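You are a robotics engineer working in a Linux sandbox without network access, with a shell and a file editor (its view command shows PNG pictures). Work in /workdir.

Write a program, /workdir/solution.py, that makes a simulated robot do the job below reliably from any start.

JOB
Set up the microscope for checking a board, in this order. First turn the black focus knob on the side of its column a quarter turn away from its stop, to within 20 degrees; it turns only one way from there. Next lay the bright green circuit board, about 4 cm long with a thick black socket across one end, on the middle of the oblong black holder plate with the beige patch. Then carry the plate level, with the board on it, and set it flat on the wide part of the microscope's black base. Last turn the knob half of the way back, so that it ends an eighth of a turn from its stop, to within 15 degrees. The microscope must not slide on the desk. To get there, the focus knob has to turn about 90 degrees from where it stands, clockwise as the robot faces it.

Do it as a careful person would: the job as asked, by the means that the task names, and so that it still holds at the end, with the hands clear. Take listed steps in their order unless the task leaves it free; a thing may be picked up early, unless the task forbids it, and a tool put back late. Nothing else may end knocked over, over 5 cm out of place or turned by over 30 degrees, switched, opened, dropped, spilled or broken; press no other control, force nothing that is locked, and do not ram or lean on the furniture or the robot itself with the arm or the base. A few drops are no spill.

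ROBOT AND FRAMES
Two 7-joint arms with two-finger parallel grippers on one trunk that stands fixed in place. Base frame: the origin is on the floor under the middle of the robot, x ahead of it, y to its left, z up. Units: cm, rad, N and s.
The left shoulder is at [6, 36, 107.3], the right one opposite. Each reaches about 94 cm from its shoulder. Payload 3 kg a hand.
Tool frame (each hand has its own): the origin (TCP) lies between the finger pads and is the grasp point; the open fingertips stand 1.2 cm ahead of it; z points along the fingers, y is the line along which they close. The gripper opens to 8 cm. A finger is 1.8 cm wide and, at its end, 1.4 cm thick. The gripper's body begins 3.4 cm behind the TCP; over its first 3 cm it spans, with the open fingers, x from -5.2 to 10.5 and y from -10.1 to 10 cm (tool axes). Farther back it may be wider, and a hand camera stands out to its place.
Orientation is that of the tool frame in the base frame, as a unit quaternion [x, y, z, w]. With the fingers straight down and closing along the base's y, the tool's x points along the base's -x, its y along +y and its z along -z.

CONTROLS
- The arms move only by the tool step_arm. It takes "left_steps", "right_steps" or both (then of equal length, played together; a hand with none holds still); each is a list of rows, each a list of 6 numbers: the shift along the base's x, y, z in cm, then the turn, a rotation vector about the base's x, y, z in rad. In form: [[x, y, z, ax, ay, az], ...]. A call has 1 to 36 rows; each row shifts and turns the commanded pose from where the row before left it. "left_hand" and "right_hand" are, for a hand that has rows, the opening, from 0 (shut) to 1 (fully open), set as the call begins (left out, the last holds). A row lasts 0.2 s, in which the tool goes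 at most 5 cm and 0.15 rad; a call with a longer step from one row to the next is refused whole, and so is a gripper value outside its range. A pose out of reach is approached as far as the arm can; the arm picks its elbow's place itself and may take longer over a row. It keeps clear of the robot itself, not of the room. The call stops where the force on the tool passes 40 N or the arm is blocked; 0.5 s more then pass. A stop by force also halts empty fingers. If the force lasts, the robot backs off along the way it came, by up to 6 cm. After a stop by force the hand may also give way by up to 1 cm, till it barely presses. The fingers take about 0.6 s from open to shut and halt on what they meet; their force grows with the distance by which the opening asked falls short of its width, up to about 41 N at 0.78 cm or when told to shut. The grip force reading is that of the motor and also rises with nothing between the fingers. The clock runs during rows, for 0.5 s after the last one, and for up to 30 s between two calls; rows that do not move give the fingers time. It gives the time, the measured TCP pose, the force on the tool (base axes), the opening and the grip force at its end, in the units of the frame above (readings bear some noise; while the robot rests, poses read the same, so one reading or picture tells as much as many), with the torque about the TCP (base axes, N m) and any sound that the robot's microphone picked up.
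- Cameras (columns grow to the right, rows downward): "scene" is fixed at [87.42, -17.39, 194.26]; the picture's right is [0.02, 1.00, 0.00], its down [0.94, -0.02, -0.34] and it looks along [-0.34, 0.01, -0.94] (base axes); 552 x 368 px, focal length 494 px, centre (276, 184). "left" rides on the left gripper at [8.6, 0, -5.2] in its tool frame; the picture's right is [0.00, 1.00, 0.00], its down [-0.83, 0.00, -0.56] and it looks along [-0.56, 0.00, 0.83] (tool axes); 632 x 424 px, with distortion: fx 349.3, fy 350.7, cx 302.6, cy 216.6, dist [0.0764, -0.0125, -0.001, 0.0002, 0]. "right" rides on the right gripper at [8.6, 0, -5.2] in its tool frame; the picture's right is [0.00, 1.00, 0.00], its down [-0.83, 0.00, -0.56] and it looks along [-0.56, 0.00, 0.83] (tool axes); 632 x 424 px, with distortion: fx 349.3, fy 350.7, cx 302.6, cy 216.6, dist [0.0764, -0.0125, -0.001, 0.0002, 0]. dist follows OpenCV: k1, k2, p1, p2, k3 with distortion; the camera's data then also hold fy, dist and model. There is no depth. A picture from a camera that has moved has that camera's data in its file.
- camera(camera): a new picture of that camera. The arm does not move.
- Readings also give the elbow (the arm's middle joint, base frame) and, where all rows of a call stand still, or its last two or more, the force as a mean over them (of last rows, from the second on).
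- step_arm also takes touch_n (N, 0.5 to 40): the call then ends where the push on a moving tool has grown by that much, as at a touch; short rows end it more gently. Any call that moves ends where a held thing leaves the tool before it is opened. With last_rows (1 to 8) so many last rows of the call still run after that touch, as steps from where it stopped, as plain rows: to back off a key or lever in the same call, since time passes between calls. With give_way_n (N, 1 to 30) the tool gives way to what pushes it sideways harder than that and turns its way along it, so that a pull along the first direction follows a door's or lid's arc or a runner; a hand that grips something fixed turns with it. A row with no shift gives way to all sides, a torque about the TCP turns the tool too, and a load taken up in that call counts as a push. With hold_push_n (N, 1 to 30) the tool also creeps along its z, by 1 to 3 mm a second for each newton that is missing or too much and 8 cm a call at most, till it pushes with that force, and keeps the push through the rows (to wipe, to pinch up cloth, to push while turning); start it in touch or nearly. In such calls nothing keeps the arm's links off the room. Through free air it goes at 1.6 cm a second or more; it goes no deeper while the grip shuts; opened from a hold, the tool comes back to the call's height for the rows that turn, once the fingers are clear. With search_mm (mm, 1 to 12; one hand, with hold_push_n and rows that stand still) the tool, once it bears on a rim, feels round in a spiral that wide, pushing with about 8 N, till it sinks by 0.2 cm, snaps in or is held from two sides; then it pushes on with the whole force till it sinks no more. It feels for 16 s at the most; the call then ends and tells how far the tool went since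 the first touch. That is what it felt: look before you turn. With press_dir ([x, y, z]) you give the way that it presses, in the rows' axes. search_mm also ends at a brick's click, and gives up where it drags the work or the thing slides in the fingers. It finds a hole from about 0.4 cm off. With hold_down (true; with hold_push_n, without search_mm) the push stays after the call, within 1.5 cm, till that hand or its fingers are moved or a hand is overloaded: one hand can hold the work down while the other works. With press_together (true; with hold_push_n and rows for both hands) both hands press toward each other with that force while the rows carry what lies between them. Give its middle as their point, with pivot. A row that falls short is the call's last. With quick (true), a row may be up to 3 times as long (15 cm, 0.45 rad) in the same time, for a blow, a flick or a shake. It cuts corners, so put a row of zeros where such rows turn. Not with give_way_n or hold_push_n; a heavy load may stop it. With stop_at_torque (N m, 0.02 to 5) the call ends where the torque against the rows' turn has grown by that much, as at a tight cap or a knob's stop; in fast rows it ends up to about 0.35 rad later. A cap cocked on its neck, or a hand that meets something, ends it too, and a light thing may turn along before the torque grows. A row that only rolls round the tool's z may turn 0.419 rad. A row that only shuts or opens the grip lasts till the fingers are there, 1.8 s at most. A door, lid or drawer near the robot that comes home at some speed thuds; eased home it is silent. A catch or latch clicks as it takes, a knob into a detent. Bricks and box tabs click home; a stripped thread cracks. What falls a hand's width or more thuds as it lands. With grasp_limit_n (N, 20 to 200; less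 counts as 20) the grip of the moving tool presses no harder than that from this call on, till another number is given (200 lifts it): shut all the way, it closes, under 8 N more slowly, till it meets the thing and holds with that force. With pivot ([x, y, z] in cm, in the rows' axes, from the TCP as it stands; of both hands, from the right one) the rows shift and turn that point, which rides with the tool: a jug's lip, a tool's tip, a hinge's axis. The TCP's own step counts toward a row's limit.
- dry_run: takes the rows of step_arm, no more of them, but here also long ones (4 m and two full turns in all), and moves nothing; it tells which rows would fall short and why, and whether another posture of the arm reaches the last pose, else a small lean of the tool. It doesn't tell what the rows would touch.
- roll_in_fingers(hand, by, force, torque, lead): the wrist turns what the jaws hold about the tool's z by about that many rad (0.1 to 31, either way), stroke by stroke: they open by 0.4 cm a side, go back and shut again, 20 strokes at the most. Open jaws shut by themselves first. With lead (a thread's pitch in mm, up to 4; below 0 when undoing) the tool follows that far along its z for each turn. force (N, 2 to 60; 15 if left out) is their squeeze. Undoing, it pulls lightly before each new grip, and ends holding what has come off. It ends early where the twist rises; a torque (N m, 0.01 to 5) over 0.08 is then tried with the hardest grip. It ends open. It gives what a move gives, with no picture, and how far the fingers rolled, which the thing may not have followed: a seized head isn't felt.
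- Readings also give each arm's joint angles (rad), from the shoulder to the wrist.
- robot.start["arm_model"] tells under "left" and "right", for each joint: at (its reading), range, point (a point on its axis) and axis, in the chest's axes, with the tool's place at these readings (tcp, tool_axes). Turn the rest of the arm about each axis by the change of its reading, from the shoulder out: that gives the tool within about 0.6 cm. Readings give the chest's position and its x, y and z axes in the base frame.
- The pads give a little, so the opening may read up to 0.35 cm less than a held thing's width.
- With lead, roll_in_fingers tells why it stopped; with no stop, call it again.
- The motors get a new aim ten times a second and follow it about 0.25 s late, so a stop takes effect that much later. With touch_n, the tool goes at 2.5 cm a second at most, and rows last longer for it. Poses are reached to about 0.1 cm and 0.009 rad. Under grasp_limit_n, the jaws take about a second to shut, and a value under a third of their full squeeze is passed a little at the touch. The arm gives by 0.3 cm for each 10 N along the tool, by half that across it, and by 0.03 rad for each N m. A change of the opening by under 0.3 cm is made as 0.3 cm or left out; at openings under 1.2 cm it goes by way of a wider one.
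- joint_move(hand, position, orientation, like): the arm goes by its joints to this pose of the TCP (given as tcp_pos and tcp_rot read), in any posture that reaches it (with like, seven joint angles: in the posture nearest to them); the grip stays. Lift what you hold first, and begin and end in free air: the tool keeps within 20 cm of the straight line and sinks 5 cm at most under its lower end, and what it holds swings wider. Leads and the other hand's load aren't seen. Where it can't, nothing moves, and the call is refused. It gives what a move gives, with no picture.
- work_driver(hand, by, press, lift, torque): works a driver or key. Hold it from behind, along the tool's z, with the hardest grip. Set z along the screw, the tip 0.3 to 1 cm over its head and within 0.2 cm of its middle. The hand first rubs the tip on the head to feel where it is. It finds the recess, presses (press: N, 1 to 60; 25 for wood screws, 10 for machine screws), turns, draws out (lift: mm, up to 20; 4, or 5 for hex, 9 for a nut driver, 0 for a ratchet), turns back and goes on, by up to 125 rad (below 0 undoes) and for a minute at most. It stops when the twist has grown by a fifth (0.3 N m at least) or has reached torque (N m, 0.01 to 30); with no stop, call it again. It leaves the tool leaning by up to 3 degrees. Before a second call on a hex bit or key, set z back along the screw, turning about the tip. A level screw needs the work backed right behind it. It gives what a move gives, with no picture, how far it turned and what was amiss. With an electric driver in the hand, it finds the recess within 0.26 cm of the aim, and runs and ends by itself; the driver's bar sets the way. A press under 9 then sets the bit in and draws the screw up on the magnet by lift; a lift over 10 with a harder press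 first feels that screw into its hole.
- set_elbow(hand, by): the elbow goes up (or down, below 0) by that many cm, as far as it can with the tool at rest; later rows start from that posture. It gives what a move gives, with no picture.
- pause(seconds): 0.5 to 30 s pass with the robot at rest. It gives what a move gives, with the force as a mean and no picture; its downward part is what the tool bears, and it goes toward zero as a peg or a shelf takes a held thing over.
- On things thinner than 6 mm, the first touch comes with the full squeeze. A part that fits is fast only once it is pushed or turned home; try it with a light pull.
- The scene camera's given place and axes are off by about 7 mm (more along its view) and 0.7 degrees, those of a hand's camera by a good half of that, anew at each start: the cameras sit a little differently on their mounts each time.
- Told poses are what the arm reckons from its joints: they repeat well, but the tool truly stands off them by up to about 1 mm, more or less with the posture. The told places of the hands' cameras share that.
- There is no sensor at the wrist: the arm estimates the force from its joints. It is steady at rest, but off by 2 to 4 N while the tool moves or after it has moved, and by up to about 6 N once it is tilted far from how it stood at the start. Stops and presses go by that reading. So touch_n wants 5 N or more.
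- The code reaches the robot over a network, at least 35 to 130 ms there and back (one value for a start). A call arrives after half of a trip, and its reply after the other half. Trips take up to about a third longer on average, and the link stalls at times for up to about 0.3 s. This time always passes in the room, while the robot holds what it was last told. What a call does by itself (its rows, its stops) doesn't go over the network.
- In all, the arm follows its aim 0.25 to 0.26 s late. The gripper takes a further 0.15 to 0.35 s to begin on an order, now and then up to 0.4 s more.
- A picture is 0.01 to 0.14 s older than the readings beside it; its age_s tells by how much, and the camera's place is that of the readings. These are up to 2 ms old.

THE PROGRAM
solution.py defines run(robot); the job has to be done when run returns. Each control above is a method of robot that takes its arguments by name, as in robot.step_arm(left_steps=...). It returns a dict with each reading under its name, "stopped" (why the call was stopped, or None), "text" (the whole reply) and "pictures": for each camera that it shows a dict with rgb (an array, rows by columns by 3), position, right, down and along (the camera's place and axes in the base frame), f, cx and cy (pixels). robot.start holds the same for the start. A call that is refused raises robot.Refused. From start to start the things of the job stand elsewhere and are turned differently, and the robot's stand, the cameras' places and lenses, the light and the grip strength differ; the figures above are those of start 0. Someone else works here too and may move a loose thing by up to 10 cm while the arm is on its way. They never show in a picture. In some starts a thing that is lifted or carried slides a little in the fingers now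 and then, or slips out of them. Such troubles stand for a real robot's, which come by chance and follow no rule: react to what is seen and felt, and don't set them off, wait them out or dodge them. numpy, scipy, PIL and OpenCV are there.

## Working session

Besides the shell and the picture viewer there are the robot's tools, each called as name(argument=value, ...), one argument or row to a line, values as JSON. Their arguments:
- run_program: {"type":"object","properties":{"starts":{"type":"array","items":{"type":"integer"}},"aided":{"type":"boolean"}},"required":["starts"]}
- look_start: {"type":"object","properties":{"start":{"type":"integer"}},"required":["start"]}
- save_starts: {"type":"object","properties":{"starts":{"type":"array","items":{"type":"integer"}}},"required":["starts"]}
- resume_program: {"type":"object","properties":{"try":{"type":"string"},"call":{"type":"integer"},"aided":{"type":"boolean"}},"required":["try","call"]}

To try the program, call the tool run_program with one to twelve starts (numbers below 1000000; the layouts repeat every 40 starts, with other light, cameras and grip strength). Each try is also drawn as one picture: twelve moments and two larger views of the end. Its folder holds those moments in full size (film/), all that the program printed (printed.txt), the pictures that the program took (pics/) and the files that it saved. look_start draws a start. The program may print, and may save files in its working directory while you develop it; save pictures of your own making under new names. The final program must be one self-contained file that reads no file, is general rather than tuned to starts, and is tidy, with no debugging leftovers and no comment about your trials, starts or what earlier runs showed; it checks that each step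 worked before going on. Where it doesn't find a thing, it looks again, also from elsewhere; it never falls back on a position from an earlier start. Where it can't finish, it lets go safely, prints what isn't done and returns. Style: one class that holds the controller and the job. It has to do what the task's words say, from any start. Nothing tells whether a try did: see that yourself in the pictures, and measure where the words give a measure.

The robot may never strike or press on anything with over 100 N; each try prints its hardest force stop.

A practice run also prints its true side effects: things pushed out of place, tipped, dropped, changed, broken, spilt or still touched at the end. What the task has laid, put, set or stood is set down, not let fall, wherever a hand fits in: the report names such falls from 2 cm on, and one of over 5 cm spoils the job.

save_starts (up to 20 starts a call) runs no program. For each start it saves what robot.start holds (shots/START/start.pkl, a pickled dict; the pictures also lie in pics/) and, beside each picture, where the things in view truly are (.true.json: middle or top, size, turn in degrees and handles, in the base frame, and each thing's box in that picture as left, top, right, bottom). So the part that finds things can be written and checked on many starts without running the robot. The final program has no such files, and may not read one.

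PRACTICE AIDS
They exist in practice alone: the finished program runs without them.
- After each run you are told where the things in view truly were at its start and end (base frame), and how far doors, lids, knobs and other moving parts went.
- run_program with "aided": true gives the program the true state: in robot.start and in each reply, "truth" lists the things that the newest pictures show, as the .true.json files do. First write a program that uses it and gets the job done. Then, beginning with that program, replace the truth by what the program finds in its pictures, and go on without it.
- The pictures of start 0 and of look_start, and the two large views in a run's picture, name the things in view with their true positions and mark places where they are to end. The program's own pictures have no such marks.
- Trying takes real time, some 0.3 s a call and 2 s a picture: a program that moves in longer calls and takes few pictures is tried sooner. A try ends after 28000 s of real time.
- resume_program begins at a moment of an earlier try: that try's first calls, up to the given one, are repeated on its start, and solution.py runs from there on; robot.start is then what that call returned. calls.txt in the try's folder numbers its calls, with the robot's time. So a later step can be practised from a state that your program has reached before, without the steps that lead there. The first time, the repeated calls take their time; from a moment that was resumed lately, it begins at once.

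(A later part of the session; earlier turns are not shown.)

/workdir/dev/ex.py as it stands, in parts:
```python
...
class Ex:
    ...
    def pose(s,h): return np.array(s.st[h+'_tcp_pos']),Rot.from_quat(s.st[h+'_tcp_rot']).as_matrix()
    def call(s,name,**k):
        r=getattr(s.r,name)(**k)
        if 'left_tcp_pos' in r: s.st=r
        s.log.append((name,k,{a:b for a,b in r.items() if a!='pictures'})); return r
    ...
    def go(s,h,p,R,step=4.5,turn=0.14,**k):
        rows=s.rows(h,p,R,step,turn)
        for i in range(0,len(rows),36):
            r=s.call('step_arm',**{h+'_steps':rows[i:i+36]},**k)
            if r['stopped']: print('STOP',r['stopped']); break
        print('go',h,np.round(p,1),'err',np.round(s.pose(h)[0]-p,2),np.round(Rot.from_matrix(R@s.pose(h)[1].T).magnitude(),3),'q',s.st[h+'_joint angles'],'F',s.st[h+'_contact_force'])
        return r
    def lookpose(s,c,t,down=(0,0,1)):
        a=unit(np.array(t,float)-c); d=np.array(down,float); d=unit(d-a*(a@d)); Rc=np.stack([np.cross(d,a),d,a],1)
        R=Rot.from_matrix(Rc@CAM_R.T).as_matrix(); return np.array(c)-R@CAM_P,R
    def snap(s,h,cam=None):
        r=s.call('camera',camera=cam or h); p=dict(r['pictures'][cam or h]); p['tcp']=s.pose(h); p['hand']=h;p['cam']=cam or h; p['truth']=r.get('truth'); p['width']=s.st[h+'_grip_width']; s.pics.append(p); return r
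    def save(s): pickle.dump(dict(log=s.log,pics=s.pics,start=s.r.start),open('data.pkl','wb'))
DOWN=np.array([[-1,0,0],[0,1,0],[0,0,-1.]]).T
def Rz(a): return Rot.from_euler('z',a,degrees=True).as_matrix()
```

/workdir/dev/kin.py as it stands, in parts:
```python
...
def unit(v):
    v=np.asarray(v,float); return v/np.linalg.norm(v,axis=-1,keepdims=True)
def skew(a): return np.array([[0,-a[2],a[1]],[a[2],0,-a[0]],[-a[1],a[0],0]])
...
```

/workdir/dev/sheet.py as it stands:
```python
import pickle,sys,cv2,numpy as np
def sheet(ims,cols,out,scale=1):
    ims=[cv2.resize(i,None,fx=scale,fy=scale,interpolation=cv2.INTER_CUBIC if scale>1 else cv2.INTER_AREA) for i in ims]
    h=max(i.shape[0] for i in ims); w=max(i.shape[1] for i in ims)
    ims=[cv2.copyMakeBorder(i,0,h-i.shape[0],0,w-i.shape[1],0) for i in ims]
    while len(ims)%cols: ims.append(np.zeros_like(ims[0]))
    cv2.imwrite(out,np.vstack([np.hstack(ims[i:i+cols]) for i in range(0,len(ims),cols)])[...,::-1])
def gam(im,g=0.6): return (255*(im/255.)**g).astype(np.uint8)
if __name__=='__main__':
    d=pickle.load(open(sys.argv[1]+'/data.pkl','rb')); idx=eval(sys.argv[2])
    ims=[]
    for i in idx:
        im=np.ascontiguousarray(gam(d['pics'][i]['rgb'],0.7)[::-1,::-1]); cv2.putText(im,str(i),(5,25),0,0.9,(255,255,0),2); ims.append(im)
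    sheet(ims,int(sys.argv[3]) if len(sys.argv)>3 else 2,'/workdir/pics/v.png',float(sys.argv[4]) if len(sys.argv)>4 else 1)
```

View /workdir/pics/v.png

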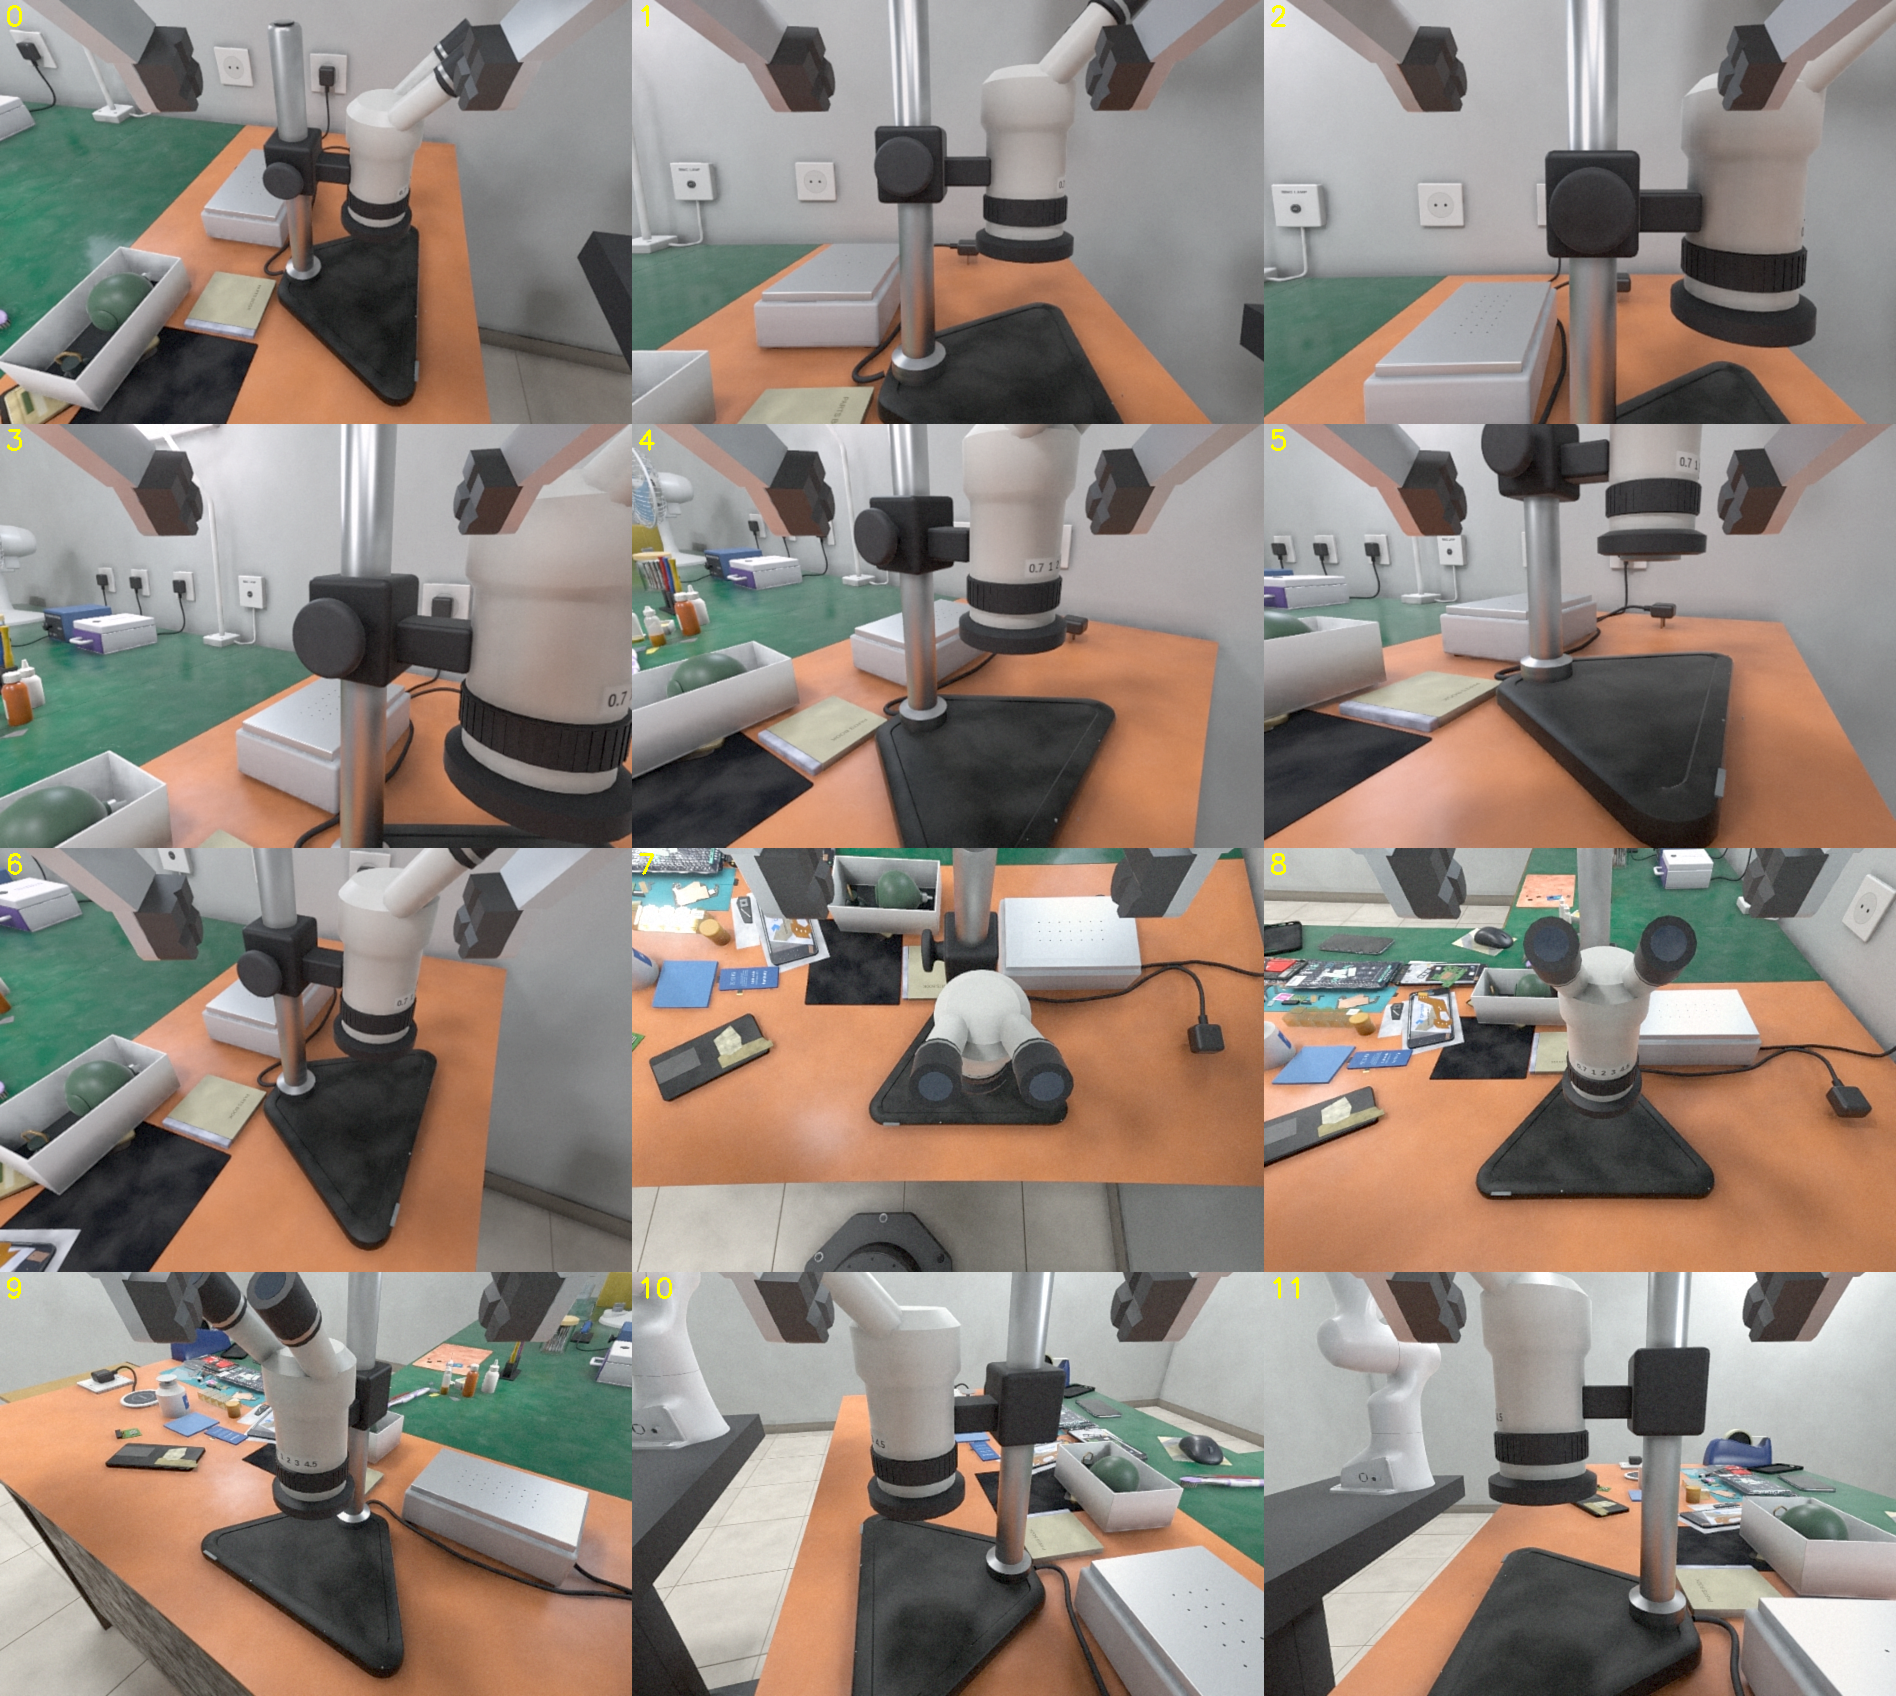

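```bash
cd /workdir && python3 - <<'E'
import sys; sys.path.insert(0,'/workdir/dev')
from ex import *
from sheet import *
np.set_printoptions(precision=2,suppress=True,linewidth=160)
ims=[]
for s in list(range(12))+[28]:
  d=pickle.load(open(f'/workdir/shots/{s}/start.pkl','rb'))
  o=[]
  for h in ('left','right'):
    p=d['pictures'][h]; R=Rot.from_quat(d[h+'_tcp_rot']).as_matrix(); t=np.array(d[h+'_tcp_pos'])
    Rc=R.T@np.stack([p['right'],p['down'],p['along']],1)
    o.append(np.r_[R.T@(p['position']-t),np.degrees(Rot.from_matrix(CAM_R.T@Rc).as_rotvec())])
    if s<8: ims.append(gam(p['rgb'][290:],0.7))
  print(s,*o)
sheet(ims,2,'pics/v.png')
print([t for t in __import__('json').load(open('shots/22/pics/000_scene.true.json'))['things'] if 'micro' in t['name'] or 'knob' in t['name']])
E
```

```text
0 [ 8.56  0.04 -5.14  0.    0.03 -0.01] [ 8.55 -0.09 -5.14 -0.    0.06 -0.04]
1 [ 8.59 -0.1  -5.16 -0.02  0.01 -0.06] [ 8.76 -0.08 -5.14 -0.03  0.13 -0.02]
2 [ 8.81  0.01 -5.13 -0.15  0.06 -0.07] [ 8.66  0.2  -5.12 -0.17  0.02 -0.06]
3 [ 8.57  0.1  -5.14  0.    0.02  0.06] [ 8.5  -0.05 -5.14  0.02  0.06  0.02]
4 [ 8.53 -0.13 -5.03 -0.13 -0.08 -0.03] [ 8.78 -0.09 -5.15 -0.17 -0.03  0.  ]
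5 [ 8.65 -0.11 -5.14  0.01 -0.05  0.05] [ 8.79 -0.02 -5.13 -0.04 -0.06  0.02]
6 [ 8.6  -0.1  -5.13 -0.06 -0.06 -0.06] [ 8.75 -0.13 -5.16 -0.06 -0.02 -0.07]
7 [ 8.63 -0.1  -5.15 -0.02 -0.01  0.01] [ 8.72 -0.06 -5.15 -0.04  0.02  0.01]
8 [ 8.65 -0.13 -5.16  0.05  0.01 -0.11] [ 8.79 -0.04 -5.15  0.05 -0.03 -0.07]
9 [ 8.51  0.02 -5.15 -0.04  0.09  0.  ] [ 8.55 -0.13 -5.13 -0.07  0.03  0.01]
10 [ 8.56  0.09 -5.15 -0.05 -0.03 -0.04] [ 8.53 -0.06 -5.15 -0.01 -0.01 -0.04]
11 [ 8.73  0.02 -5.15 -0.05  0.09 -0.02] [ 8.62  0.09 -5.17 -0.06  0.04 -0.03]
28 [ 8.67 -0.11 -5.17 -0.07 -0.09  0.03] [ 8.78 -0.01 -5.14 -0.08 -0.07  0.  ]
[{'name': 'focus knob', 'centre': [73.1, -18.8, 96.5], 'handles': [[72.7, -18.7, 96.5]], 'moves': 'turns', 'axis': [-0.95, 0.33, 0.0], 'pivot': [74.4, -19.3, 96.5], 'now': -0.0, 'shut_open': [0.0, 300.0], 'box': [231, 147, 241, 164]}, {'name': 'stereo microscope', 'centre': [74.9, -26.2, 92.9], 'size': [19.0, 28.5, 33.3], 'yaw': -109.0, 'tilt': 2, 'foot_top_z': [76.0, 109.9], 'box': [185, 111, 281, 178]}, {'name': 'microscope light key', 'centre': [76.8, -20.6, 109.9], 'handles': [[76.8, -20.6, 110.0]], 'moves': 'slides', 'axis': [0.01, 0.03, -1.0], 'now': -0.0, 'shut_open': [0.0, 0.2], 'box': [208, 137, 217, 145]}, {'name': 'microscope head', 'centre': [74.8, -28.2, 97.4], 'moves': 'slides', 'axis': [-0.01, -0.03, 1.0], 'now': -0.0, 'shut_open': [0.0, 5.0], 'box': [196, 67, 240, 166]}]
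```

View /workdir/pics/v.png

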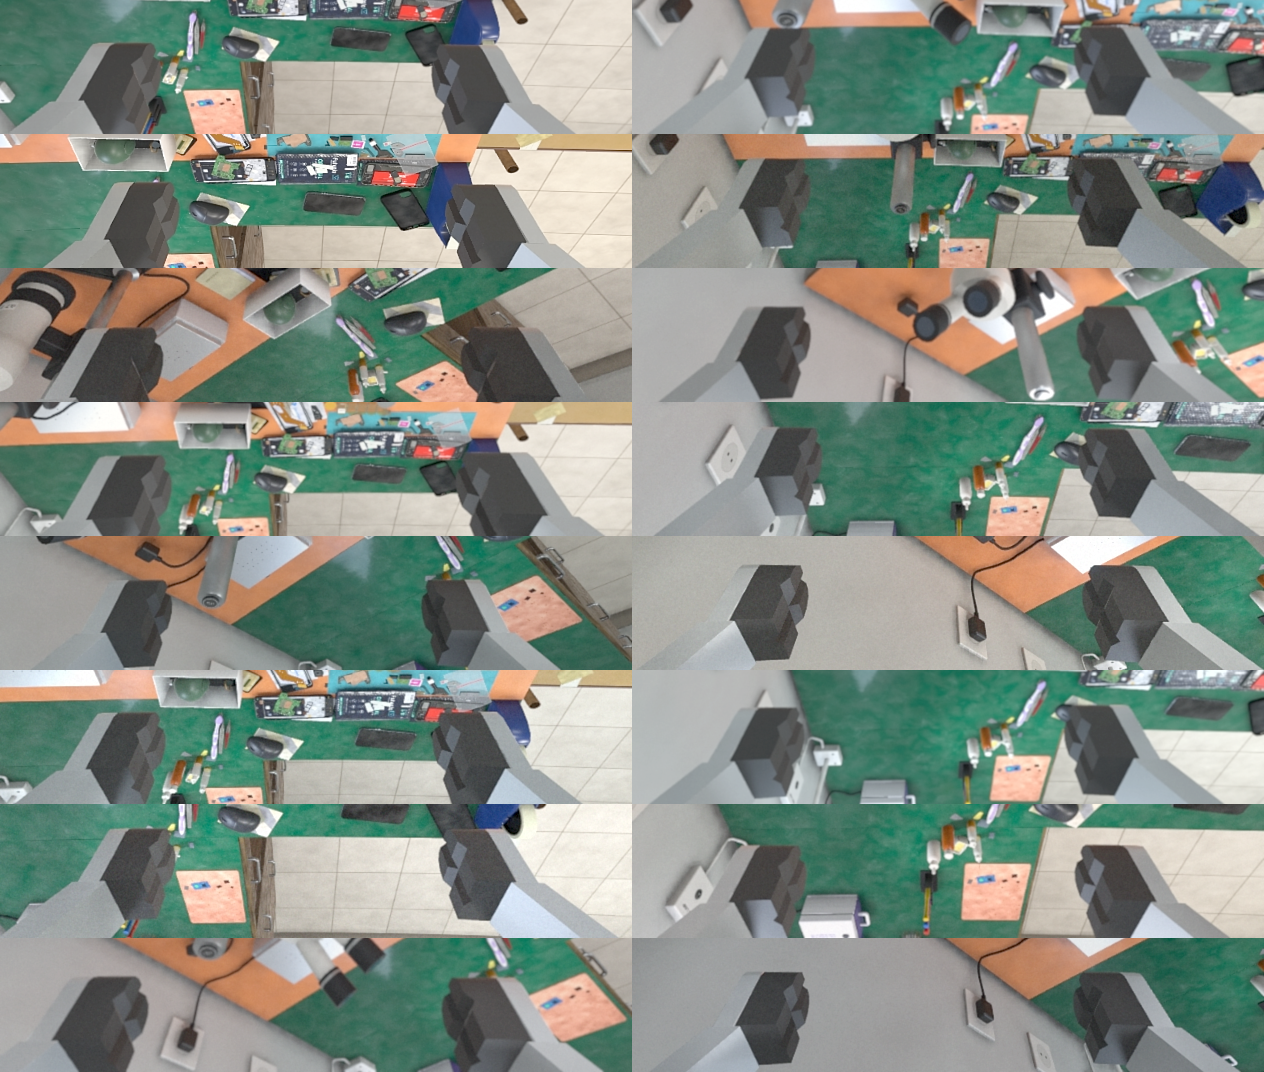

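```bash
cd /workdir && cat > dev/ba.py <<'E'
import sys; sys.path.insert(0,'/workdir/dev')
from ex import *
import cv2
from scipy.optimize import least_squares
np.set_printoptions(precision=3,suppress=True,linewidth=160)
def camRt(p,m=None):
    R=np.stack([p['right'],p['down'],p['along']],1); R=Rot.from_matrix(R).as_matrix(); t=np.array(p['position'],float)
    if m is not None: t=t+R@m[:3]; R=R@Rot.from_rotvec(m[3:6]).as_matrix()
    return R,t
def Kd(p): return np.array([[p['f'],0,p['cx']],[0,p.get('fy',p['f']),p['cy']],[0,0,1]]),np.array(p.get('dist',np.zeros(5)),float)
def proj(p,X,m=None):
    R,t=camRt(p,m); c=(np.asarray(X,float)-t)@R; x=c[...,0]/c[...,2]; y=c[...,1]/c[...,2]; k1,k2,p1,p2,k3=Kd(p)[1]
    r=x*x+y*y; g=1+r*(k1+r*(k2+r*k3))
    return np.stack([p['f']*(x*g+2*p1*x*y+p2*(r+2*x*x))+p['cx'],p.get('fy',p['f'])*(y*g+p1*(r+2*y*y)+2*p2*x*y)+p['cy']],-1)
def norm(p,uv):
    K,d=Kd(p); n=cv2.undistortPointsIter(np.asarray(uv,float).reshape(-1,1,2),K,d,None,None,(3,30,1e-9))[:,0]; return np.c_[n,np.ones(len(n))]
def ray(p,uv,m=None):
    R,t=camRt(p,m); return t,unit(norm(p,uv)@R.T)
def onz(p,uv,z,m=None):
    t,d=ray(p,uv,m); return t+d*((z-t[2])/d[:,2])[:,None]
def calib(pics,verbose=True):
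    sift=cv2.SIFT_create(3000,contrastThreshold=0.02,enable_precise_upscale=True); F=[]
    for p in pics:
        g=cv2.cvtColor(p['rgb'],cv2.COLOR_RGB2GRAY); k,d=sift.detectAndCompute(g,None); F.append((norm(p,[a.pt for a in k]),d))
    cams=sorted({p['cam'] for p in pics}); pairs=[]
    def epi(i,j,a,b,x):
        Ri,ti=camRt(pics[i],x[cams.index(pics[i]['cam'])]); Rj,tj=camRt(pics[j],x[cams.index(pics[j]['cam'])])
        E=Rj.T@skew(unit(tj-ti))@Ri; la=a@E.T; lb=b@E
        return 350*np.sum(b*la,1)/np.sqrt(np.sum(la[:,:2]**2+lb[:,:2]**2,1))
    x=np.zeros((len(cams),6))
    for i in range(len(pics)):
        for j in range(i):
            if np.linalg.norm(pics[i]['position']-pics[j]['position'])<3: continue
            mm=[m for m,n in cv2.BFMatcher().knnMatch(F[i][1],F[j][1],k=2) if m.distance<0.75*n.distance]
            a=F[i][0][[m.queryIdx for m in mm]]; b=F[j][0][[m.trainIdx for m in mm]]
            if len(mm)<8: continue
            ok=(np.abs(epi(i,j,a,b,x))<15)&(np.linalg.norm(a-b,axis=1)>0.01)
            if ok.sum()>=8: pairs.append((i,j,a[ok],b[ok]))
    def res(v):
        x=v.reshape(-1,6); return np.concatenate([epi(*p,x) for p in pairs]+[(x/[.4,.4,.4,.01,.01,.01]).ravel()*0.3])
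    v=x.ravel()
    for sc in (4,1.5,0.5): r=least_squares(res,v,loss='cauchy',f_scale=sc,x_scale=np.tile([.3]*3+[.007]*3,len(cams))); v=r.x
    if verbose: print(len(pairs),len(r.fun),'med',np.median(np.abs(r.fun))); print(v.reshape(-1,6)*[1,1,1,57.3,57.3,57.3]); print('sd',np.sqrt(np.diag(np.linalg.inv(r.jac.T@r.jac))).reshape(-1,6)*0.4*[1,1,1,57.3,57.3,57.3])
    return dict(zip(cams,v.reshape(-1,6)))
if __name__=='__main__':
    d=pickle.load(open(sys.argv[1]+'/data.pkl','rb'))
    for p in d['pics']:
        t,R=p['tcp']; Rc,tc=camRt(p); print(p['cam'],R.T@(tc-t),np.degrees(Rot.from_matrix(CAM_R.T@R.T@Rc).as_rotvec()))
    pickle.dump(calib(d['pics']),open(sys.argv[1]+'/mount.pkl','wb'))
E
python3 dev/ba.py runs/004_start28; python3 - <<'E'
import pickle
d=pickle.load(open('/workdir/runs/004_start28/data.pkl','rb'))
for n,k,r in d['log'][:4]: print(n,{a:(b if a not in('truth','text') else '...') for a,b in r.items()})
print(d['log'][2][2]['text'])
E
```

```text
left [ 8.539 -0.042 -5.091] [-0.129 -0.063  0.013]
left [ 8.616 -0.019 -5.092] [-0.036  0.07  -0.067]
left [ 8.625  0.003 -5.122] [-0.105 -0.019  0.094]
left [ 8.587 -0.185 -5.08 ] [-0.106 -0.109 -0.026]
left [ 8.608 -0.088 -5.159] [ 0.026 -0.113 -0.005]
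left [ 8.604 -0.068 -5.054] [-0.117 -0.188 -0.059]
left [ 8.554 -0.105 -5.105] [-0.037  0.005  0.085]
right [ 8.693  0.05  -5.111] [ 0.018 -0.034  0.034]
right [ 8.756  0.    -5.16 ] [-0.079 -0.121 -0.026]
right [ 8.748  0.118 -5.175] [-0.077 -0.169  0.032]
right [ 8.711  0.087 -5.135] [ 0.025 -0.159 -0.031]
right [ 8.645  0.175 -5.135] [ 0.011 -0.15   0.018]
36 753 med 1.0065118157848825
[[-0.057 -0.232 -0.949 -0.29   0.113  0.402]
 [ 0.393 -0.48   0.39   0.256  0.075  0.153]]
sd [[0.036 0.07  0.046 0.05  0.057 0.037]
 [0.069 0.064 0.072 0.047 0.093 0.063]]
step_arm {'stopped': None, 'text': '...', 'time': 2.9, 'left_tcp_pos': [51.23, 17.02, 127.93], 'left_tcp_rot': [-0.001, 1.0, 0.0, -0.001], 'left_contact_force': [2.0, 1.5, -1.4], 'left_moment': [-0.04, 0.38, 0.04], 'left_grip_width': 8.01, 'left_grasp_force': 0.1, 'left_joint angles': [0.26, -0.195, 0.12, 1.752, 0.024, 1.587, 0.379], 'left_elbow': [7.6, 34.6, 139.9], 'right_tcp_pos': [39.99, -49.95, 129.99], 'right_tcp_rot': [0.0, 1.0, 0.0, 0.0], 'right_contact_force': [-0.7, 1.7, -0.4], 'right_moment': [-0.23, -0.16, -0.22], 'right_grip_width': 8.01, 'right_grasp_force': 0.0, 'right_joint angles': [0.068, -0.585, -0.302, 2.012, -0.168, 1.691, -0.206], 'right_elbow': [-4.7, -39.21, 138.0], "right joints allow a turn about the tool's z of": [2.618, -5.061], 'chest position': [-0.01, -0.01, 107.31], 'chest axes': [[1.0, 0.0, 0.0], [0.0, 1.0, 0.0], [0.0, 0.0, 1.0]], 'truth': '...'}
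dry_run {'stopped': None, 'text': '...', 'every row is in reach': '', 'truth': '...'}
step_arm {'stopped': None, 'text': '...', 'time': 5.5, 'left_tcp_pos': [52.13, -4.62, 112.64], 'left_tcp_rot': [0.617, 0.772, -0.095, 0.12], 'left_contact_force': [2.8, 1.2, 0.4], 'left_moment': [0.22, 0.55, -0.29], 'left_grip_width': 8.01, 'left_grasp_force': 0.0, 'left_joint angles': [0.464, 0.042, 0.218, 1.948, 0.225, 0.92, -0.784], 'left_elbow': [13.62, 30.19, 138.52], 'right_tcp_pos': [40.04, -49.9, 130.03], 'right_tcp_rot': [0.0, 1.0, -0.001, 0.0], 'right_contact_force': [-1.4, 0.4, 2.1], 'right_moment': [-0.04, -0.16, -0.25], 'right_grip_width': 8.01, 'right_grasp_force': 0.0, 'right_joint angles': [0.068, -0.583, -0.302, 2.011, -0.166, 1.691, -0.206], 'right_elbow': [-4.62, -39.21, 138.0], "left joints allow a turn about the tool's z of": [2.793, -2.793], 'chest position': [-0.03, 0.0, 107.31], 'chest axes': [[1.0, 0.0, 0.0002], [0.0, 1.0, -0.0001], [-0.0002, 0.0001, 1.0]], 'truth': '...'}
camera {'stopped': None, 'text': '...', 'taken': '', 'truth': '...'}
time: 5.5
left_tcp_pos: [52.13, -4.62, 112.64]
left_tcp_rot: [0.617, 0.772, -0.095, 0.12]
left_contact_force: [2.8, 1.2, 0.4]
left_moment: [0.22, 0.55, -0.29]
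left_grip_width: 8.01
left_grasp_force: 0.0
left_joint angles: [0.464, 0.042, 0.218, 1.948, 0.225, 0.92, -0.784]
left_elbow: [13.62, 30.19, 138.52]
right_tcp_pos: [40.04, -49.9, 130.03]
right_tcp_rot: [0.0, 1.0, -0.001, 0.0]
right_contact_force: [-1.4, 0.4, 2.1]
right_moment: [-0.04, -0.16, -0.25]
right_grip_width: 8.01
right_grasp_force: 0.0
right_joint angles: [0.068, -0.583, -0.302, 2.011, -0.166, 1.691, -0.206]
right_elbow: [-4.62, -39.21, 138.0]
left joints allow a turn about the tool's z of: [2.793, -2.793]
chest position: [-0.03, 0.0, 107.31]
chest axes: [[1.0, 0.0, 0.0002], [0.0, 1.0, -0.0001], [-0.0002, 0.0001, 1.0]]
```

```bash
cd /workdir && cat > solution.py <<'E'
import sys; sys.path.insert(0,'/workdir/dev')
from ex import *
def run(robot):
    e=Ex(robot)
    def view(h,c,t,down=(0,0,1),**k):
        p,R=e.lookpose(np.array(c,float),t,down)
        e.go(h,p,R,**k); e.call('pause',seconds=1); e.snap(h)
    e.go('right',[40,-50,130],DOWN)
    try:
        X=(1,0,0)
        view('left',(55,11,110),(55.3,11.4,76),X)
        view('left',(55,11,96),(55.3,11.4,76),X)
        view('left',(45,14,94),(56,16,76),X)
        view('left',(57,24,92),(57.3,24,76),(1,-1,0))
        view('left',(57,34,88),(57.3,24,76),(0,-1,1))
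        view('left',(56,-2,90),(56,12,76),(0,1,1))
        view('left',(55,11,110),(60,11,76),X)
        view('left',(50,5,115),(57,-26,90))
        view('left',(56,2,97),(57,-26,92))
        view('left',(60.9,-6,98),(60.9,-22.4,96))
        view('left',(50,-11,100),(60.9,-22.4,96))
        view('left',(45,0,88),(56,-26,82))
        view('left',(50,-5,118),(60,-24,96))
        view('left',(60.9,-18,122),(60.9,-22.4,96),(1,-1,0))
        for w in (0.75,0.5,0.25,0.0,1.0):
            e.call('step_arm',left_steps=[[0]*6]*6,left_hand=w); e.snap('left')
        e.go('left',[50,5,120],DOWN)
        view('right',(42,-26,128),(56,-26,76))
        view('right',(50,-26,130),(54,-26,76),X)
        view('right',(28,-26.6,118),(56,-26.6,90))
        view('right',(30,-45,112),(56,-26.6,88))
        view('right',(50,-56,112),(54,-26.6,94))
        view('right',(56,-54,96),(56,-26.6,90))
        view('right',(50,-50,125),(56,-26.6,90))
        view('right',(50,-35,124),(50,5,128))
        e.go('left',[50,5,120],Rz(-90)@DOWN); e.call('pause',seconds=1); e.snap('right'); e.pics[-1]['other']=e.pose('left')
        e.pics[-2]['other']=(np.array([50,5,120.]),DOWN)
    finally:
        e.save()
E
```

```text
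(no output)
```

run_program(
  starts=[28],
)

```text
start 28: the program ran to its end; ended at 103 s after 81 calls; force stops 0; side effects: none; picture: runs/005_start28/film.png
truly, at the start (base frame, cm): focus knob middle [60.9, -22.4, 96.0], turned to -0.0 degrees (shut 0.0, open 300.0); green test board middle [57.3, 24.0, 76.3], turned 156.0 degrees; board holder top [55.6, 11.6, 76.8], turned -60.0 degrees; black board holder middle [55.3, 11.4, 76.5], turned -60.0 degrees; stereo microscope middle [54.4, -26.6, 92.6], turned 180.0 degrees; microscope light key middle [60.9, -26.5, 109.4], slid to -0.0 (shut 0.0, open 0.2); microscope head middle [52.7, -27.1, 97.2], slid to -0.0 (shut 0.0, open 5.0)
truly, at the end (base frame, cm): focus knob middle [60.9, -22.4, 96.0], turned to -0.0 degrees (shut 0.0, open 300.0); green test board middle [57.3, 24.0, 76.3], turned 156.0 degrees; board holder top [55.6, 11.6, 76.8], turned -60.0 degrees; black board holder middle [55.3, 11.4, 76.5], turned -60.0 degrees; stereo microscope middle [54.4, -26.6, 92.6], turned -180.0 degrees; microscope light key middle [60.9, -26.5, 109.4], slid to -0.0 (shut 0.0, open 0.2); microscope head middle [52.7, -27.1, 97.2], slid to -0.0 (shut 0.0, open 5.0)
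truly, parts that move: focus knob turns from 0 (shut) to 300 (open) degrees: -0 at the start, -0 to -0 on the way, -0 at the end; microscope light key slides from 0 (shut) to 2 (open) mm: -0 at the start, -0 to -0 on the way, -0 at the end; microscope head slides from 0 (shut) to 50 (open) mm: -0 at the start, -0 to -0 on the way, -0 at the end; alcohol pump dish slides from 0 (shut) to 6 (open) mm: -0 at the start, -0 to -0 on the way, -0 at the end; first organiser lid turns from 0 (shut) to 120 (open) degrees: -0 at the start, -0 to -0 on the way, -0 at the end; second organiser lid turns from 0 (shut) to 120 (open) degrees: -0 at the start, -0 to -0 on the way, -0 at the end; third organiser lid turns from 0 (shut) to 120 (open) degrees: -0 at the start, -0 to -0 on the way, -0 at the end; fourth organiser lid turns from 0 (shut) to 120 (open) degrees: -0 at the start, -0 to -0 on the way, -0 at the end
.084, 0.429, -1.333] F [0.5, -0.6, -0.1]
go left [56.   7.4 86.5] err [-0.05 -0.05 -0.04] 0.005 q [1.061, 0.483, -0.52, 2.046, 0.099, 0.777, 2.079] F [1.4, -1.5, 1.2]
go left [ 60.5  11.  101.6] err [0.04 0.06 0.02] 0.008 q [0.545, 0.483, -0.211, 1.506, 0.237, 1.597, 0.279] F [2.5, -0.1, 1.0]
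go left [ 52.2  -4.5 112.7] err [-0.   -0.05 -0.04] 0.004 q [0.66, 0.04, 0.021, 1.95, 0.232, 0.918, -0.787] F [1.5, -0.1, 0.8]
go left [56.3 -7.7 99.5] err [0.1  0.02 0.08] 0.009 q [0.557, 0.307, 0.089, 1.991, 1.161, 0.63, -1.82] F [2.0, 2.2, -1.2]
go left [ 60.9 -15.6 101.1] err [-0.07 -0.02 -0.02] 0.012 q [0.59, 0.518, 0.101, 1.662, 1.066, 0.681, -1.674] F [2.3, -0.7, -1.5]
go left [ 56.8 -18.1 101.8] err [0.21 0.31 0.11] 0.01 q [1.199, 0.471, -0.356, 1.871, 0.691, 0.117, -0.531] F [5.0, 6.9, 0.1]
go left [48.8 -9.  90.2] err [-0.24 -0.35  0.01] 0.014 q [0.44, 0.436, 0.478, 2.042, 2.005, 0.045, -2.351] F [1.9, 0.1, 0.5]
go left [ 54.4 -13.3 114.4] err [ 0.    0.07 -0.11] 0.006 q [0.845, 0.318, -0.075, 1.504, 0.084, 1.157, -0.335] F [0.7, -0.7, 1.2]
go left [ 63.9 -22.4 113.5] err [-6.14  5.89  0.56] 0.455 q [0.798, 0.922, -0.072, 0.459, 0.112, 1.826, -0.208] F [0.7, -0.5, 1.3]
go left [ 50   5 120] err [-0.03  0.   -0.11] 0.003 q [0.881, -0.084, -0.255, 1.834, -0.023, 1.386, 0.632] F [1.3, -1.0, 1.4]
go right [ 48.4 -26.  120.3] err [-0.09 -0.13 -0.03] 0.005 q [0.211, -0.178, -0.012, 1.888, 0.061, 1.756, 0.202] F [-0.7, -0.6, 1.0]
go right [ 54.9 -26.  121.2] err [-0.08  0.08  0.04] 0.005 q [0.19, 0.173, -0.033, 1.443, 0.099, 2.042, 0.176] F [-2.2, -1.4, 1.3]
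go right [ 37.4 -26.6 114.5] err [-0.01 -0.01  0.01] 0.005 q [0.26, -0.873, 0.049, 2.672, -0.019, 1.159, 0.298] F [-1.3, 1.0, 0.8]
go right [ 38.  -39.3 109.9] err [ 0.01  0.04 -0.12] 0.004 q [0.281, -1.009, -0.461, 2.836, -0.223, 1.002, -0.552] F [-0.2, 1.2, -0.2]
go right [ 51.3 -46.1 110.8] err [ 0.1  -0.09  0.07] 0.008 q [0.927, -0.611, -1.133, 2.241, -0.126, 1.196, -1.518] F [-0.4, -0.4, 1.3]
go right [ 56.  -44.2  98.1] err [-0.03 -0.02  0.02] 0.005 q [1.436, -0.778, -1.709, 2.194, -0.035, 1.037, -1.785] F [-0.6, 2.8, 0.1]
go right [ 52.1 -41.6 119.9] err [-0.09  0.01 -0.14] 0.007 q [0.831, -0.468, -0.778, 2.066, -0.323, 1.422, -1.157] F [-0.9, -0.8, -0.8]
go right [ 50.  -26.3 129.1] err [0.02 0.12 0.01] 0.009 q [1.19, -0.845, -0.96, 2.175, 0.382, 1.175, -1.372] F [0.6, 2.1, -0.5]
go left [ 50   5 120] err [-0.03  0.   -0.03] 0.005 q [0.888, -0.08, -0.264, 1.829, -0.017, 1.393, -0.946] F [1.5, 0.1, 0.0]
```

```bash
cd /workdir && python3 dev/ba.py runs/005_start28 | tail -32; python3 - <<'E'
import sys; sys.path.insert(0,'/workdir/dev')
from sheet import *
d=pickle.load(open('runs/005_start28/data.pkl','rb')); P=d['pics']
ims=[]
for i in [1,3,4,5,13,17,25,26]:
    im=np.ascontiguousarray(gam(P[i]['rgb'],0.7)[::-1,::-1]); cv2.putText(im,str(i),(5,25),0,0.9,(255,255,0),2); ims.append(im)
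sheet(ims,3,'pics/v.png')
E
```

```text
left [ 8.639 -0.134 -5.143] [-0.004 -0.065  0.066]
left [ 8.66  -0.139 -5.155] [-0.047 -0.049 -0.017]
left [ 8.571 -0.112 -5.199] [-0.125 -0.063  0.088]
left [ 8.54  -0.04  -5.131] [-0.133 -0.03   0.085]
left [ 8.756  0.015 -5.176] [-0.022  0.017  0.042]
left [ 8.654 -0.155 -5.139] [-0.001  0.011  0.061]
left [ 8.535 -0.009 -5.124] [-0.104 -0.087  0.031]
left [ 8.562 -0.044 -5.069] [0.033 0.025 0.025]
left [ 8.6   -0.004 -5.078] [-0.121 -0.136 -0.003]
left [ 8.628 -0.108 -5.124] [-0.093  0.009  0.045]
left [ 8.635 -0.07  -5.1  ] [-0.115  0.095  0.029]
left [ 8.546 -0.096 -5.117] [-0.052 -0.046 -0.05 ]
left [ 8.522 -0.07  -5.137] [-0.121 -0.069  0.079]
left [ 8.522 -0.07  -5.137] [-0.119 -0.067  0.079]
left [ 8.522 -0.07  -5.137] [-0.119 -0.067  0.079]
left [ 8.522 -0.07  -5.137] [-0.119 -0.071  0.079]
left [ 8.522 -0.07  -5.137] [-0.117 -0.07   0.079]
left [ 8.522 -0.07  -5.137] [-0.121 -0.071  0.077]
right [ 8.776 -0.012 -5.122] [-0.058  0.028 -0.001]
right [ 8.76  -0.021 -5.067] [-0.078  0.024  0.002]
right [ 8.775 -0.022 -5.143] [-0.026 -0.031  0.062]
right [ 8.77   0.049 -5.219] [-0.     0.018 -0.029]
right [ 8.669  0.151 -5.177] [ 0.008 -0.032  0.057]
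right [ 8.685  0.152 -5.138] [ 0.027 -0.049 -0.008]
right [ 8.692  0.169 -5.122] [-0.078 -0.024  0.014]
right [ 8.696  0.143 -5.152] [-0.001  0.008  0.04 ]
right [ 8.701  0.133 -5.16 ] [-0.001  0.003  0.04 ]
124 3517 med 0.4502060501953011
[[-0.048  0.158 -0.942 -0.124  0.295  0.181]
 [ 0.326 -0.456  0.013  0.117  0.119  0.038]]
sd [[0.01  0.011 0.017 0.016 0.021 0.012]
 [0.034 0.026 0.031 0.028 0.033 0.024]]
```

View /workdir/pics/v.png

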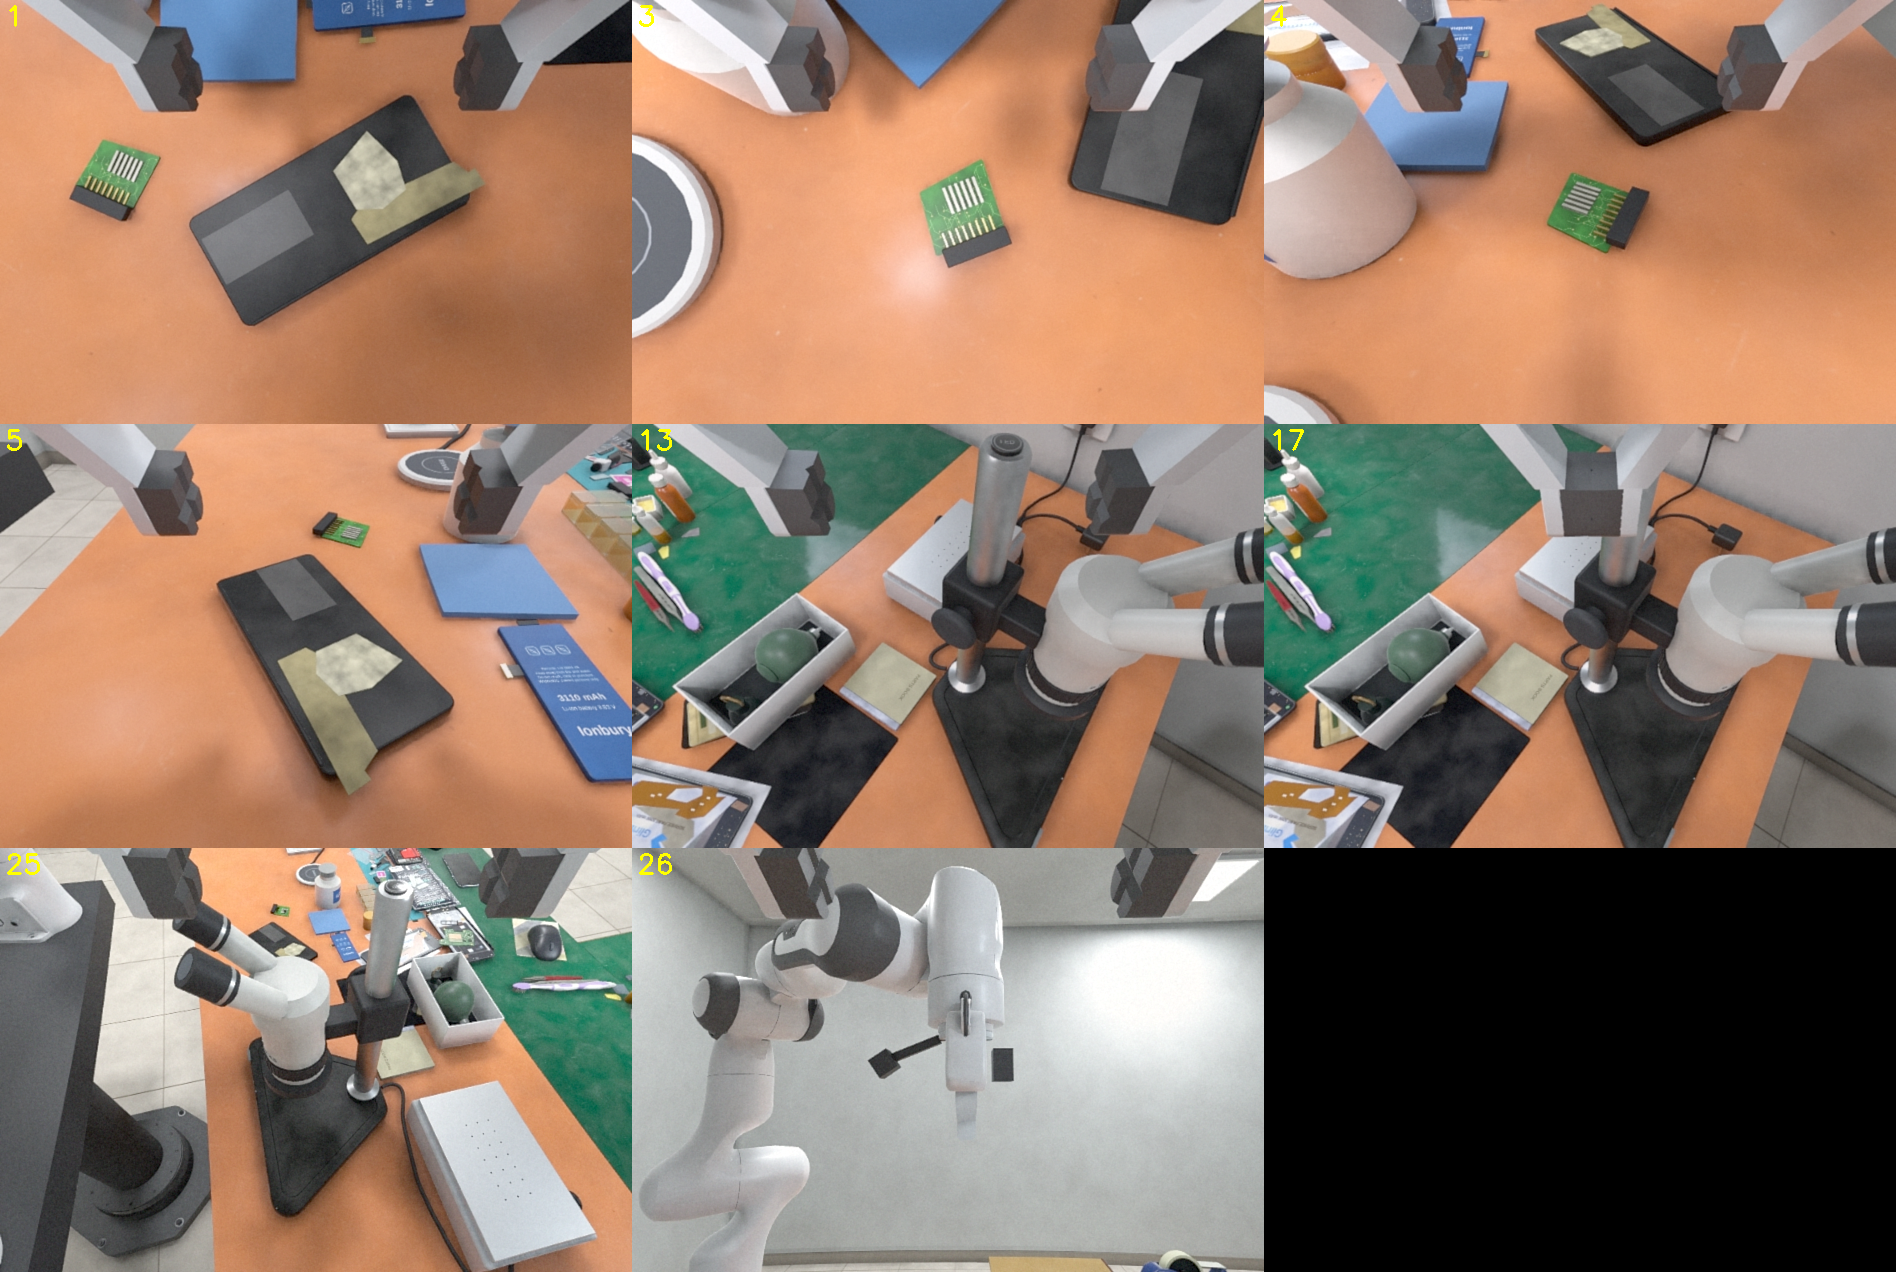

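```bash
cd /workdir && python3 - <<'E'
import sys; sys.path.insert(0,'/workdir/dev')
from ba import *
d=pickle.load(open('runs/005_start28/data.pkl','rb'))
for cam in ('left','right'):
 for lam in (-1,0,0.5,1,2):
  P=[]
  for i,p in enumerate(d['pics']):
    if p['cam']!=cam or i in (14,15,16,17,18,27): continue
    p=dict(p); t,R=p['tcp']; p['position']=(1-lam)*(t+R@[8.62,0,-5.15])+lam*p['position']; P.append(p)
  print(cam,lam,end=' '); calib(P)
E
```

```text
left -1 32 879 med 0.521235249800108
[[-0.089  0.122 -1.124 -0.203  0.386  0.179]]
sd [[0.016 0.016 0.03  0.026 0.035 0.023]]
left 0 32 881 med 0.44449553903294925
[[-0.072  0.129 -1.042 -0.179  0.357  0.173]]
sd [[0.014 0.015 0.027 0.023 0.03  0.021]]
left 0.5 32 880 med 0.43701368135230967
[[-0.067  0.132 -1.005 -0.167  0.353  0.165]]
sd [[0.014 0.015 0.027 0.022 0.029 0.021]]
left 1 32 880 med 0.4385353968894323
[[-0.063  0.136 -0.968 -0.153  0.349  0.156]]
sd [[0.014 0.015 0.027 0.022 0.03  0.021]]
left 2 32 880 med 0.5027948694205844
[[-0.048  0.149 -0.88  -0.115  0.326  0.134]]
sd [[0.015 0.015 0.029 0.024 0.032 0.021]]
right -1 14 411 med 0.4945202632081487
[[ 0.561 -0.591 -0.391 -0.04  -0.046 -0.022]]
sd [[0.058 0.069 0.22  0.069 0.056 0.051]]
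right 0 13 403 med 0.4327053916886086
[[ 0.556 -0.532  0.023 -0.011 -0.049 -0.001]]
sd [[0.064 0.066 0.199 0.07  0.059 0.05 ]]
right 0.5 13 403 med 0.42046865652739845
[[ 0.569 -0.526  0.203 -0.012 -0.06   0.013]]
sd [[0.061 0.063 0.201 0.069 0.058 0.049]]
right 1 13 403 med 0.4302210251621035
[[ 0.582 -0.524  0.368 -0.015 -0.071  0.024]]
sd [[0.059 0.061 0.2   0.068 0.057 0.049]]
right 2 13 403 med 0.4544114730361589
[[ 0.612 -0.529  0.677 -0.023 -0.091  0.042]]
sd [[0.059 0.061 0.196 0.069 0.058 0.049]]
```

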